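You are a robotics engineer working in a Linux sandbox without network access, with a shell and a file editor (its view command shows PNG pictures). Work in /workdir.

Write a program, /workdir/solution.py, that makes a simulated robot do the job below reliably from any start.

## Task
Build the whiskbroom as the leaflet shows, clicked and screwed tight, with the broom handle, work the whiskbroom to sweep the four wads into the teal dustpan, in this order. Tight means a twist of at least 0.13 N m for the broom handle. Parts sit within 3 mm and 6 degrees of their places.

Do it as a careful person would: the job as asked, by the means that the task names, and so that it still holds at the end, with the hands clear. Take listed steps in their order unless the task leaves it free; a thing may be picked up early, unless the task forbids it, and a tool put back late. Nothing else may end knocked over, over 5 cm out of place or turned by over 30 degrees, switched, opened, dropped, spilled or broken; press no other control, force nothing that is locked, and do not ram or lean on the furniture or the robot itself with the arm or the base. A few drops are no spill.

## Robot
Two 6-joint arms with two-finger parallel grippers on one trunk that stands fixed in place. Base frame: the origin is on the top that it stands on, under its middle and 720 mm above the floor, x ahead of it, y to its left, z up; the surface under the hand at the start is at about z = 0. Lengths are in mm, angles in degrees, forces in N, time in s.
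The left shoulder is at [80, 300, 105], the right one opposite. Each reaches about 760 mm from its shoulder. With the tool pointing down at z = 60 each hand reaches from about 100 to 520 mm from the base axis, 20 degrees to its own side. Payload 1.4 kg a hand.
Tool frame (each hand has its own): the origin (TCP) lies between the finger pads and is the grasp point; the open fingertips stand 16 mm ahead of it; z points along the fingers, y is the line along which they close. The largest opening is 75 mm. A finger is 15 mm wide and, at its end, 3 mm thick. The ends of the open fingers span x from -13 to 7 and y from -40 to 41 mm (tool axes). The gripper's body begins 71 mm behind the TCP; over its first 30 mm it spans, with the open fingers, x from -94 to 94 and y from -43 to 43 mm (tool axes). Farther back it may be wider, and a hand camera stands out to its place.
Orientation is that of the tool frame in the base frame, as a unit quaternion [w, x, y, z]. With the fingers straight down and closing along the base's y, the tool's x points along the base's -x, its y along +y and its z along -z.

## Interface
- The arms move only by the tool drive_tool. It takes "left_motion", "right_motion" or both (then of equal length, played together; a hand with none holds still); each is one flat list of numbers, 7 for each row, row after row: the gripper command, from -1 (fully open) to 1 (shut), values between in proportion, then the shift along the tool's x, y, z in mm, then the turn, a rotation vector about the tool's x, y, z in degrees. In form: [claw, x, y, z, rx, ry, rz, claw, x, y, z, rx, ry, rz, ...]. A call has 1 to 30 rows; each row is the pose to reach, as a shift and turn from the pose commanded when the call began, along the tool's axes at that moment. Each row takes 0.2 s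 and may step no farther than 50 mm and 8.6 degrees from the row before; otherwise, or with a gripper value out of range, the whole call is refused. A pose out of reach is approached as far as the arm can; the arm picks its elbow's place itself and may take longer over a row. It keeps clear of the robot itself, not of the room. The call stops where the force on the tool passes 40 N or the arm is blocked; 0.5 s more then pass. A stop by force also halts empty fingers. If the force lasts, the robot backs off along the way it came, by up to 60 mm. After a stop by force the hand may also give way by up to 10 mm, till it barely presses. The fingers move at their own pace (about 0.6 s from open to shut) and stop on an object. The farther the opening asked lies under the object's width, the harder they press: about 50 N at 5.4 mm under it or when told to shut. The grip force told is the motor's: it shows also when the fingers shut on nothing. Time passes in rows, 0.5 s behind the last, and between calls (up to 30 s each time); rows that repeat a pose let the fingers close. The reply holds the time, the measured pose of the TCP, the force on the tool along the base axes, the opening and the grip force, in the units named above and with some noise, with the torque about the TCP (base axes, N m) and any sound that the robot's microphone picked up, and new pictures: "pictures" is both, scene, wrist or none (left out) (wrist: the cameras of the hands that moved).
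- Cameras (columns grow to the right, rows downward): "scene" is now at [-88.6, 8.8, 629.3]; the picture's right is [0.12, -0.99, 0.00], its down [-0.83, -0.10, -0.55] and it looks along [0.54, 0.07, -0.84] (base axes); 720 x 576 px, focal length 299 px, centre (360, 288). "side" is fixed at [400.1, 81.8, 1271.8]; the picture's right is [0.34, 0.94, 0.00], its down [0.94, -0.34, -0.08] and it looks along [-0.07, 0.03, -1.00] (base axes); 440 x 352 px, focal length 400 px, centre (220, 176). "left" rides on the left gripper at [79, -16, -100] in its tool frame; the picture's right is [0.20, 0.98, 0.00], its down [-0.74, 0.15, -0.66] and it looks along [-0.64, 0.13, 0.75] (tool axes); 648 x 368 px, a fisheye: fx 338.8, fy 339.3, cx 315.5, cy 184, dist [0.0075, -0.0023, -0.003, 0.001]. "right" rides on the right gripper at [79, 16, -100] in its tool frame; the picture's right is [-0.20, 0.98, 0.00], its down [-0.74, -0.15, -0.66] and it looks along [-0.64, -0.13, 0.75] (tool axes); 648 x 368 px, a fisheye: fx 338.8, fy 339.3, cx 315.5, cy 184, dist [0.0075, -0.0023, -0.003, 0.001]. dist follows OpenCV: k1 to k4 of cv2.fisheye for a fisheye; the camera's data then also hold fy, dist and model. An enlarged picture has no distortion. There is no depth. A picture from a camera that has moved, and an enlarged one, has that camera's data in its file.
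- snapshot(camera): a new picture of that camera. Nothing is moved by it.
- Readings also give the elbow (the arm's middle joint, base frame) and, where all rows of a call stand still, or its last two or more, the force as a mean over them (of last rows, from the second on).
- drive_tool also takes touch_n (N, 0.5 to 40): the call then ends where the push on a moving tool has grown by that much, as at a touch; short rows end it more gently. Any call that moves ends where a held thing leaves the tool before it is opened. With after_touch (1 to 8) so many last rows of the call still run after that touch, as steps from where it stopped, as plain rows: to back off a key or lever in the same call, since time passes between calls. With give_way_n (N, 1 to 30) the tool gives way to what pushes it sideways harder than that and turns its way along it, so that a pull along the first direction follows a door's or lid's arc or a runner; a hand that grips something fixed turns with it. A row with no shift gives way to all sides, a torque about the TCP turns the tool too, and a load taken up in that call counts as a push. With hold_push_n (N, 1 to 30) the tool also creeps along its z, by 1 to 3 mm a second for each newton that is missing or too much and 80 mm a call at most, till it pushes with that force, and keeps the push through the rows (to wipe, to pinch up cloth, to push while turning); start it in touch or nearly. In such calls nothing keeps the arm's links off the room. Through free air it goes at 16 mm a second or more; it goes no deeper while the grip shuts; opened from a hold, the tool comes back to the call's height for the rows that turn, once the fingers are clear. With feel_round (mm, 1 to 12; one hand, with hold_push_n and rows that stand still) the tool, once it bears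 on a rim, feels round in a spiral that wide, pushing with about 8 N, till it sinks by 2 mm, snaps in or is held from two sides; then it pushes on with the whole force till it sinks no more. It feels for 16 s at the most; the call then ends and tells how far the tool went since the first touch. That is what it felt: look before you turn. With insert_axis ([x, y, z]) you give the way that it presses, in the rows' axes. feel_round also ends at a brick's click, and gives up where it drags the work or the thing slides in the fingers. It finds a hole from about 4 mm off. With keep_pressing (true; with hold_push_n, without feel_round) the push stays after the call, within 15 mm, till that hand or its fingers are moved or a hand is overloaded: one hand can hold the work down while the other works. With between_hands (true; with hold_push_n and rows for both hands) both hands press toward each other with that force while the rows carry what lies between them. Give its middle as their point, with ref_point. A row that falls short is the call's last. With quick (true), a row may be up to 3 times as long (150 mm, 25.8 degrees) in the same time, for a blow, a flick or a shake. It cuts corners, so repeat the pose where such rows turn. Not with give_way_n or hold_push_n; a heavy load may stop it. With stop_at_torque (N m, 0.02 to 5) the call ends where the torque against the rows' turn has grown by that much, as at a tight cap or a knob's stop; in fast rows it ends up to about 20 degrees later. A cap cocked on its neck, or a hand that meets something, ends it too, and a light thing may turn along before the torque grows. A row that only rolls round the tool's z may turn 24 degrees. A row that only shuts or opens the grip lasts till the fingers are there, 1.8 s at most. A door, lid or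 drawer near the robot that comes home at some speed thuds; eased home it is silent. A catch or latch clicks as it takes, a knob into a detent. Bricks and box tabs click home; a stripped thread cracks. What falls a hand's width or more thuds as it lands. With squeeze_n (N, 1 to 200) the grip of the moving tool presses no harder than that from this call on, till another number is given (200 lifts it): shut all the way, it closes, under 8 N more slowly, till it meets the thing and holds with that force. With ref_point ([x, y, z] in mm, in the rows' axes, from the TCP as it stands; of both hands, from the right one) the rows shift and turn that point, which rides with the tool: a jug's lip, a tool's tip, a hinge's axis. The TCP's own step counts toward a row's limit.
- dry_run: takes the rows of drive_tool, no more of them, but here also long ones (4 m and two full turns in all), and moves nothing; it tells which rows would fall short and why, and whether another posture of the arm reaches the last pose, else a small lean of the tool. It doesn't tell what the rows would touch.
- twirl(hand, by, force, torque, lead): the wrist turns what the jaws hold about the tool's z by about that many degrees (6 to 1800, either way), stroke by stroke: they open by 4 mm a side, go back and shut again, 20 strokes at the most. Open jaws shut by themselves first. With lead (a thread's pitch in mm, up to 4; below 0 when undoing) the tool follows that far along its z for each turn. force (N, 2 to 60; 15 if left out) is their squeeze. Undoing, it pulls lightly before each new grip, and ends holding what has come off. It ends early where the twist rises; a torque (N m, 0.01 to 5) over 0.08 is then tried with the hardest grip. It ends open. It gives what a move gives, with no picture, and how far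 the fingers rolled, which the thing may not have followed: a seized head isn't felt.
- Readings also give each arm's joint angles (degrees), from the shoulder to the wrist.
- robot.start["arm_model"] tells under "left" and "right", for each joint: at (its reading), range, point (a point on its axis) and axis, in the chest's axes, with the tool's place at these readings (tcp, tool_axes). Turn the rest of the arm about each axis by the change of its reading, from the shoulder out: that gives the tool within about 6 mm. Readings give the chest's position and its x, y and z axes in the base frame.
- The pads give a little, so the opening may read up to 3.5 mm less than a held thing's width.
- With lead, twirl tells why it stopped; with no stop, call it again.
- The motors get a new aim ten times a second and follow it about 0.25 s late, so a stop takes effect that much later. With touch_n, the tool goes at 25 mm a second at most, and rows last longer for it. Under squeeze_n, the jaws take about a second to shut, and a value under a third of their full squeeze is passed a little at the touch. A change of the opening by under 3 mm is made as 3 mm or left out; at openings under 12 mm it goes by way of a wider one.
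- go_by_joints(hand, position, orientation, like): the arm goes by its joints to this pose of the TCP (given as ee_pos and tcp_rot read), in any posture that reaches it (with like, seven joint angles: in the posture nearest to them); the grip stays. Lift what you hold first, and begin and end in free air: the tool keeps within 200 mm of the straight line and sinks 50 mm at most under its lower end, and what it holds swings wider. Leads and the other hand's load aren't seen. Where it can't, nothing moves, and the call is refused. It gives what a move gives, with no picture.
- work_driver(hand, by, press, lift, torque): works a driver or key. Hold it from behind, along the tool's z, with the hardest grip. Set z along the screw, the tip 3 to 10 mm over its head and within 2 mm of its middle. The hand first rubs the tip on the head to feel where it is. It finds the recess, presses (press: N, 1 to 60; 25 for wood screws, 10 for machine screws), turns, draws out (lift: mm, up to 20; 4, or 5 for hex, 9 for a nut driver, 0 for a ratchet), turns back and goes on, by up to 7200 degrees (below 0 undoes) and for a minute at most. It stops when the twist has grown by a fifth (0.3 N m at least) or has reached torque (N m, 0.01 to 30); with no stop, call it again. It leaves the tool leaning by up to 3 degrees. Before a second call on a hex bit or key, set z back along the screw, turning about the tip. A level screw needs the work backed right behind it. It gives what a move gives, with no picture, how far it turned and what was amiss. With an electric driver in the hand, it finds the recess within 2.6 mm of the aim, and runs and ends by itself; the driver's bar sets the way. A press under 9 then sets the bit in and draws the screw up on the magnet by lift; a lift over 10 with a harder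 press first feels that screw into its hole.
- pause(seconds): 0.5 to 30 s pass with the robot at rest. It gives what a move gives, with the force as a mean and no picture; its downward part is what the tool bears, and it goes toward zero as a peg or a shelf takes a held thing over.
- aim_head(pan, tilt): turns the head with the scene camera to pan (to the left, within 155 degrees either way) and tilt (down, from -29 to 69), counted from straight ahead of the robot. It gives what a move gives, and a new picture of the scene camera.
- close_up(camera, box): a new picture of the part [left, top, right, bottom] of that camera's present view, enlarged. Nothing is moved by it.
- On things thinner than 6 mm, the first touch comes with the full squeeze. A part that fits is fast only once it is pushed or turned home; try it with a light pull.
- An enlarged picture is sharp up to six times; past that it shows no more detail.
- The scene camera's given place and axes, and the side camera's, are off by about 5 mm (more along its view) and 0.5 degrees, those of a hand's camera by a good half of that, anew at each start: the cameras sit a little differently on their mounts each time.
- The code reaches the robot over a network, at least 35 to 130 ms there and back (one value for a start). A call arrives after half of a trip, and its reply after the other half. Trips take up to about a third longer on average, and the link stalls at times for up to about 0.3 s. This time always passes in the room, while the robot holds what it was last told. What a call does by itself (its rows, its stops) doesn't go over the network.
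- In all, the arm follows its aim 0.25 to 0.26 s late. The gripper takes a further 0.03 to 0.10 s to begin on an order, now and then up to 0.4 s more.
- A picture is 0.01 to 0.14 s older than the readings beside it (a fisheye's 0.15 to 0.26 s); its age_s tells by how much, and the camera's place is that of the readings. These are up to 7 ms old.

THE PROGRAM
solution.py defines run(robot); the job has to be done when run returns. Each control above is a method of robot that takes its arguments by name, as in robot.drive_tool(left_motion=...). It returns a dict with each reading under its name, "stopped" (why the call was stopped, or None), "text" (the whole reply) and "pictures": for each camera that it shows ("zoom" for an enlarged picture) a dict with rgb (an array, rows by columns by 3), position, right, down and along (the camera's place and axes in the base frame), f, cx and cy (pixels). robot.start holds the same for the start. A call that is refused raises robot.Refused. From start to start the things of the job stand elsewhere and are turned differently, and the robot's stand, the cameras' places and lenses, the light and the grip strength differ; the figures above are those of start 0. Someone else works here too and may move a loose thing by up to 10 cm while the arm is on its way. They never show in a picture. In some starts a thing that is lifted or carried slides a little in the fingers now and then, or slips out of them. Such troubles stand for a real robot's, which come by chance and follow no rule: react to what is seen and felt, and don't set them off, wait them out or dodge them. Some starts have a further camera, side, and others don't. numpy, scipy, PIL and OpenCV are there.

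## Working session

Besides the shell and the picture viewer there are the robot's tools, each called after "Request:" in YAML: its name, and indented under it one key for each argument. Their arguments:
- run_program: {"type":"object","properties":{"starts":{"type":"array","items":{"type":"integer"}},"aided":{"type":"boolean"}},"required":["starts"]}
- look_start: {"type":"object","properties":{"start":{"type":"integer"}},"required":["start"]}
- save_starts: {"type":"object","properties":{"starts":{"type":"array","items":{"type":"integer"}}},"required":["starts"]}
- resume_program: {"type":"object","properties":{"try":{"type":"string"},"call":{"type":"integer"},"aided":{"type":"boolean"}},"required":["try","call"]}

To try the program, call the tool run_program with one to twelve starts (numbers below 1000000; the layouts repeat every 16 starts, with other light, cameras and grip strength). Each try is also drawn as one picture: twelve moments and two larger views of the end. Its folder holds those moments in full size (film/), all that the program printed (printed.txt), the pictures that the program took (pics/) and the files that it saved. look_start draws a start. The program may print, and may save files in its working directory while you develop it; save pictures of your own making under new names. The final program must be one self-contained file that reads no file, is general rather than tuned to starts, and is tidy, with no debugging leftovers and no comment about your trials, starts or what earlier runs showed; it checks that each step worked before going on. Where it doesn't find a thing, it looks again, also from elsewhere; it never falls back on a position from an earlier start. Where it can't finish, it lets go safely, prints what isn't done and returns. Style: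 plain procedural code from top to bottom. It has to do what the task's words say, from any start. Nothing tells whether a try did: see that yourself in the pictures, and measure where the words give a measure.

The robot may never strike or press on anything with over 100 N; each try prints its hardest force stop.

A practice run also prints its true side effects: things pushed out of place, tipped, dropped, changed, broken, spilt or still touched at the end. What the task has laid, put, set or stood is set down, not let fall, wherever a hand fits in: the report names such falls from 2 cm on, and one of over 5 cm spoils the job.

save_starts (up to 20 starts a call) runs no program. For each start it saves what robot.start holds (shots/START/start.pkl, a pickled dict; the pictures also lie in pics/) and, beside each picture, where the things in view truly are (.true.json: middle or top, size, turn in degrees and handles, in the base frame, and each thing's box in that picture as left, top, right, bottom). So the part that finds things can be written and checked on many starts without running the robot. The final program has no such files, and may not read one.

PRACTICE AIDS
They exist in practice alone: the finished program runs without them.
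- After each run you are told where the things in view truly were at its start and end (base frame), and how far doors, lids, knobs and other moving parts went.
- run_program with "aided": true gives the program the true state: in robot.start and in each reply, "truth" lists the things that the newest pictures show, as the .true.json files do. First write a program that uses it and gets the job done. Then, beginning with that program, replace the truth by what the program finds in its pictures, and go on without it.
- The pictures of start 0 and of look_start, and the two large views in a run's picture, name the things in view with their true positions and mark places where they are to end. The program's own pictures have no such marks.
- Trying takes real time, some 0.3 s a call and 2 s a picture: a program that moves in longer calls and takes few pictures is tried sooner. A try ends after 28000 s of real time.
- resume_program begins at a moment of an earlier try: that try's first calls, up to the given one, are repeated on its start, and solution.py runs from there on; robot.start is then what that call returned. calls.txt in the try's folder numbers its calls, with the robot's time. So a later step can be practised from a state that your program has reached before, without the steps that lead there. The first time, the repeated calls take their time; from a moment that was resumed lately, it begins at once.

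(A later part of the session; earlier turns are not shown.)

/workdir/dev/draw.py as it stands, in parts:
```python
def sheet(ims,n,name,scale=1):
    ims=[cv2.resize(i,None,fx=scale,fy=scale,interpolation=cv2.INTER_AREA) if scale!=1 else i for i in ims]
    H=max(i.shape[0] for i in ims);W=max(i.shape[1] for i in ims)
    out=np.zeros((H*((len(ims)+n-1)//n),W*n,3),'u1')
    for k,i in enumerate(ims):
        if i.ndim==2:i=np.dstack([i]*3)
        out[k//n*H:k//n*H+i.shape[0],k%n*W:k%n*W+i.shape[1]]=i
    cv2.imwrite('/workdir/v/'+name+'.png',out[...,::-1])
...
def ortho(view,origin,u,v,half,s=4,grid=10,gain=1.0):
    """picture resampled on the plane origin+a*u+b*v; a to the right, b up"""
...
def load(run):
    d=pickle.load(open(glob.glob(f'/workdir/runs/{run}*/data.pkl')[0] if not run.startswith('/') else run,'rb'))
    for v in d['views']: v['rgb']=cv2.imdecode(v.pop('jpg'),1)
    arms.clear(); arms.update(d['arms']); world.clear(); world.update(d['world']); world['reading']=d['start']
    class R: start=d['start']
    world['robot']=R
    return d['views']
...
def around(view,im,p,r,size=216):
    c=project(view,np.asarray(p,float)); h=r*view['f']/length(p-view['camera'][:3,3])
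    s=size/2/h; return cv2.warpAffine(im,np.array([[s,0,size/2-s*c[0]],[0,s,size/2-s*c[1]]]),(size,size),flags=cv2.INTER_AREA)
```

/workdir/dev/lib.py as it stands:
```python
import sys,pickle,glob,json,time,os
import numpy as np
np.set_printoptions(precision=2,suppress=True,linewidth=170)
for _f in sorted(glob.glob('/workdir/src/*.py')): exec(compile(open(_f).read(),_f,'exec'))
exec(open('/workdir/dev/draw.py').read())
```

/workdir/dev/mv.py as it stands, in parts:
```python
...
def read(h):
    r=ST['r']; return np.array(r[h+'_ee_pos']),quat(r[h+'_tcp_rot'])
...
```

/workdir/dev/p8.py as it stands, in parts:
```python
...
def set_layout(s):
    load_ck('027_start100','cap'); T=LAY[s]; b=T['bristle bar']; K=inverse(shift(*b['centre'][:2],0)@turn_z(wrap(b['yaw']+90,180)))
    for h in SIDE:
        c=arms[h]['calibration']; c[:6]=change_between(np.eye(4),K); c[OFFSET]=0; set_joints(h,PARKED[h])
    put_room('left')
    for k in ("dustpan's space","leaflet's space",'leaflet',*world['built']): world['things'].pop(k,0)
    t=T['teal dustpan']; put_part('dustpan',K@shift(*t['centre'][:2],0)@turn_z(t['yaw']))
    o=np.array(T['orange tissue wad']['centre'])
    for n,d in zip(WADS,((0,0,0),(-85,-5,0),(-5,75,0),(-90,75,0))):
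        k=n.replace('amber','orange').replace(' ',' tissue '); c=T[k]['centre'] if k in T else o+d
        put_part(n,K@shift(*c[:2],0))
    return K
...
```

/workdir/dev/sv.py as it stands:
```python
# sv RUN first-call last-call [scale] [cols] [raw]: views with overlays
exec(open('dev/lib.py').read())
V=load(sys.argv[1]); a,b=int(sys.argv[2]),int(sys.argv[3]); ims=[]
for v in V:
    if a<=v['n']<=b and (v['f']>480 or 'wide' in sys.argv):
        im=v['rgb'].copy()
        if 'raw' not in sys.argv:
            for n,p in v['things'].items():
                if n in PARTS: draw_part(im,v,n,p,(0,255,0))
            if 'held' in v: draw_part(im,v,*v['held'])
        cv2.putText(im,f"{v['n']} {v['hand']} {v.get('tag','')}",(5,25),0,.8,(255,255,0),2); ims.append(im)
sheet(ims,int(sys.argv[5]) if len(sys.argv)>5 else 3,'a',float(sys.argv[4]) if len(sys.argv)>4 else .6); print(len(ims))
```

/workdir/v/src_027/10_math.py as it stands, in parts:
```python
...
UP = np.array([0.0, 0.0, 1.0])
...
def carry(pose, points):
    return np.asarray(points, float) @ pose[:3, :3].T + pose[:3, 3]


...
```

```bash
cd /workdir; ./lg 029 60 200 | tail -n +9; python dev/sv.py 029 548 999 .48 5 wide
```

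```text
[544 t=978] settle 2 [0.6 -0.7 0.1] [-0.1 0.2 -0.2]
[545 t=980] take left broom [19.8, 38.6]
[546 t=984] held h-5 l63 lo [-1.45 -2.97 117.09] (([0.9, -1.1, 195. ]), 'yaw', 0.0, 'tilt', 0, 'bar', [449.0, 28.0, 195.0], 0)
[547 t=985] CHECKPOINT broom
[547 t=985] stroke [(([-150., 472., 5.]), -16), (([-24., 415., 4.]), -7), (([122., 405., 14.]), -3)]
[552 t=997] check_hold [0.9 -1.3 -1. -0.3 -0.4 -0.2] at [-156.9 474.5 43.7] share 0.61 [-1.0]
[557 t=1012] bar [120.42 406.35 136. ] 1 [182.44 402.77 32. ] thought [123.01 405.29 137.22]
[566 t=1027] amber wad [128.3 422.4 0. ] true [139.2 428.2 17. ] 
[566 t=1027] red wad [127.8 393.4 -0. ] true [125.8 392.6 17. ] 
[566 t=1027] purple wad [6.4 504. 0. ] true [7.1 508.9 14. ] 
[566 t=1027] green wad [138.9 470.2 -0. ] true [135.3 470. 18. ] 
[566 t=1027] dustpan [182.4 401.1 -0.1] true [182.4 402.8 32. ] (177, -233.0)
[566 t=1027] places [55.-19.j 54.+10.j 181.-94.j 47.-67.j] [0. 0. 1.74 0. ]
[566 t=1027] stroke [(([-32., 516., 4.]), -31), (([34., 417., 8.]), -16), (([120., 404., 13.]), -3)]
[569 t=1036] check_hold [0.1 -0.4 -0. -0.3 -0.2 -0.2] at [-40.8 522.9 43.3] share 0.62 [-1.0]
[574 t=1048] bar [118.31 405.6 135. ] 1 [182.44 402.77 32. ] thought [120.88 405.05 136.56]
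[581 t=1056] amber wad [171.1 423.4 0. ] true [163.8 423.2 17. ] 
[581 t=1056] red wad [136.4 394.5 -0. ] true [131.9 392.9 17. ] 
[581 t=1056] purple wad [142.6 446.1 -0. ] true [134.5 438.9 18. ] 
[581 t=1056] green wad [145.7 476.9 0. ] true [135.3 470. 18. ] 
[581 t=1056] dustpan [183.8 401.3 -0. ] true [182.4 402.8 32. ] (177, -233.0)
[581 t=1056] places [14.-21.j 47. +9.j 43.-43.j 42.-74.j] [0. 0. 0. 0.]
[582 t=1059] CHECKPOINT swept
18
```

View /workdir/v/a.png

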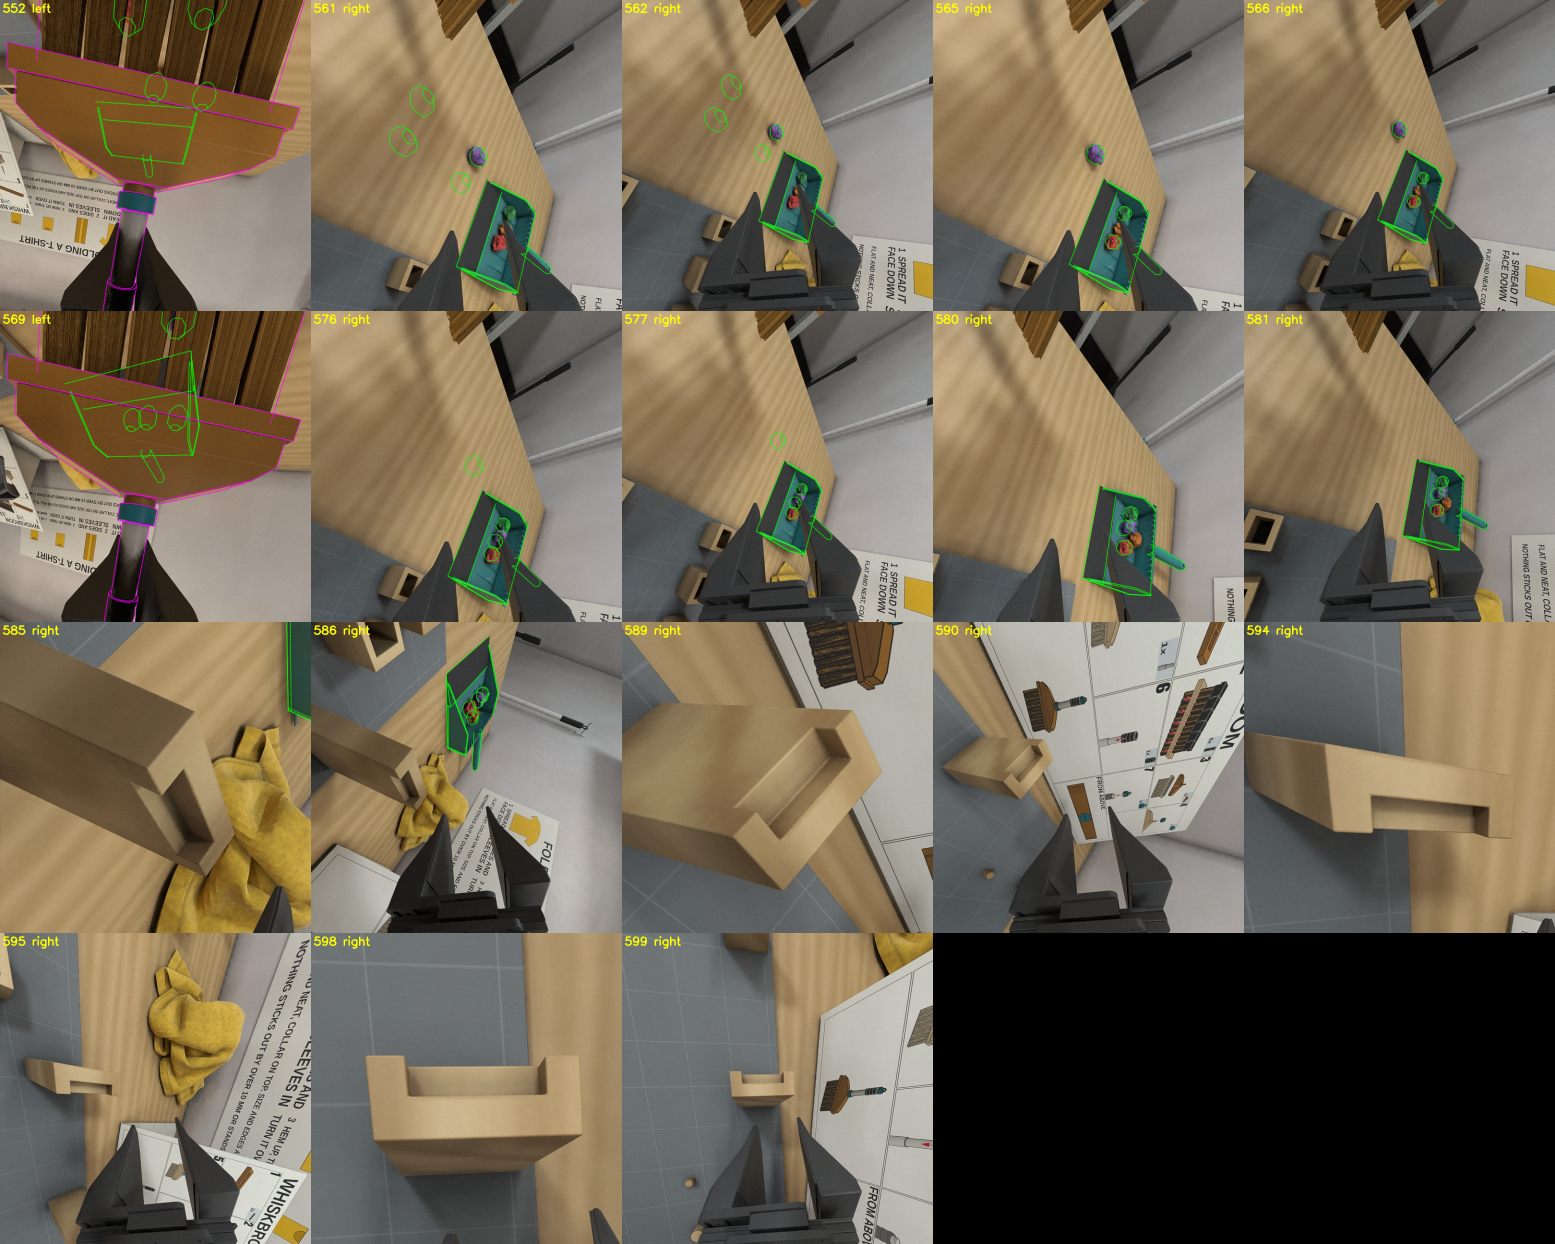

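```bash
cd /workdir && cat > dev/p10.py <<'E'
exec(open('dev/lib.py').read())
V={v['n']:v for v in load('029')}
ims=[ortho(V[598],(0,-89,97),(1,0,0),(0,1,0),(28,14),s=13,grid=2),ortho(V[594],(0,89,97),(1,0,0),(0,1,0),(28,14),s=13,grid=2),ortho(V[589],(0,-80,92),(1,0,0),UP,(28,14),s=13,grid=2),ortho(V[585],(0,80,92),(1,0,0),UP,(28,14),s=13,grid=2)]
sheet(ims,2,'a')
E
python dev/p10.py
```

```text
(no output)
```

View /workdir/v/a.png

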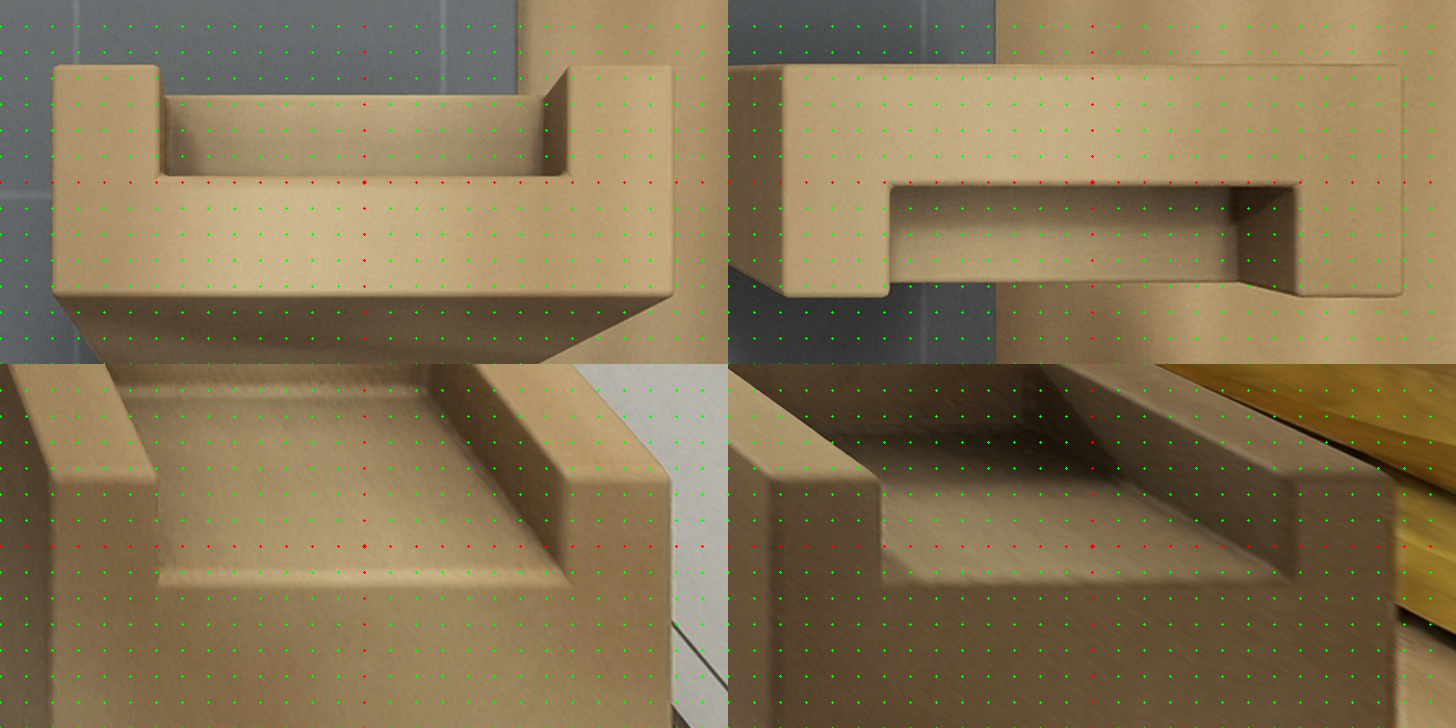

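```bash
cd /workdir && ./lg 027_start100 22 150 | head -21; cat > dev/p11.py <<'E'
exec(open('dev/lib.py').read())
V=[v for v in load('027_start100') if v['n']>488 and v['f']>600]
ims=[]
for v in V:
    p=v['held'][1] if 'held' in v else v['things'].get('cap')
    if p is None: continue
    im=around(v,v['rgb'],carry(p,(0,0,15)),19,300); cv2.putText(im,f"{v['n']} {v['hand']}",(5,20),0,.6,(255,255,0),1); ims.append(im)
sheet(ims[:10],5,'a')
E
python dev/p11.py
```

```text
[453 t=813] settle 2 [0. 0. -0.5] [-0.2 0.3 -0.1]
[455 t=813] check_hold [0.6 0.3 -0.1 0.1 -0. -0. ] at [0.6 0.2 284.5] share 0.75 [0.81, 0.87]
[461 t=828] height_seen left sleeve ((227.5), (0.05))
[461 t=828] TRUTH sleeve (([0., 0., 251.]), 'yaw', 159.0, 'tilt', 0, 'bar', [448.0, 29.0, 95.0], 0)
[462 t=830] CHECKPOINT sleeve
[463 t=833] plan_move right cap ('h-73 l27 lo', np.int64(25), ([-150., 155., 41.]), False)
[471 t=848] best_pose cap (([-91.1, -289.9, 8.7]), 'tilt', 0, 'yaw', 60, (0.83))
[471 t=848] plan_move right cap ('h-70 l27 lo', np.int64(25), ([-150., 155., 41.]), False)
[478 t=866] settle 2 [0.6 0.2 -0.4] [0.1 -0.2 0.1]
[479 t=867] take right cap [0.0, 23.8]
[483 t=877] check_hold [0.8 1.7 -0. -1.3 0.5 0.2] at [-147.5 154.1 58.2] share 0.73 [-1.0]
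[487 t=884] set_down right 
[495 t=894] best_pose cap (([-149. , 155.5, 44.9]), 'tilt', 0, 'yaw', -132, (0.74))
[495 t=894] plan_move right cap ('h78 l57 lo', np.int64(25), ([0., -0., 275.]), True)
[502 t=907] settle 2 [1. 0.8 0.6] [0.1 -0.2 -0.1]
[503 t=908] take right cap [0.0, 23.6]
[512 t=922] check_hold [-1. 0.8 0.5 0.6 -0.7 0.1] at [1. 1.5 297.1] share 0.62 [0.82, 0.61]
[516 t=931] settle 3 [0.2 -0.1 -0.2] [0. -0.2 -0.1]
[518 t=931] check_hold [0.4 0.2 -0.1 0.1 0.1 -0. ] at [0.5 -0.5 284.2] share 0.63 [0.81, 0.61]
[521 t=939] HEARD snap
[523 t=942] TRUTH cap (([0., 0., 288.]), 'yaw', 153.0, 'tilt', 0, 'bar', [448.0, 29.0, 95.0], 0)
```

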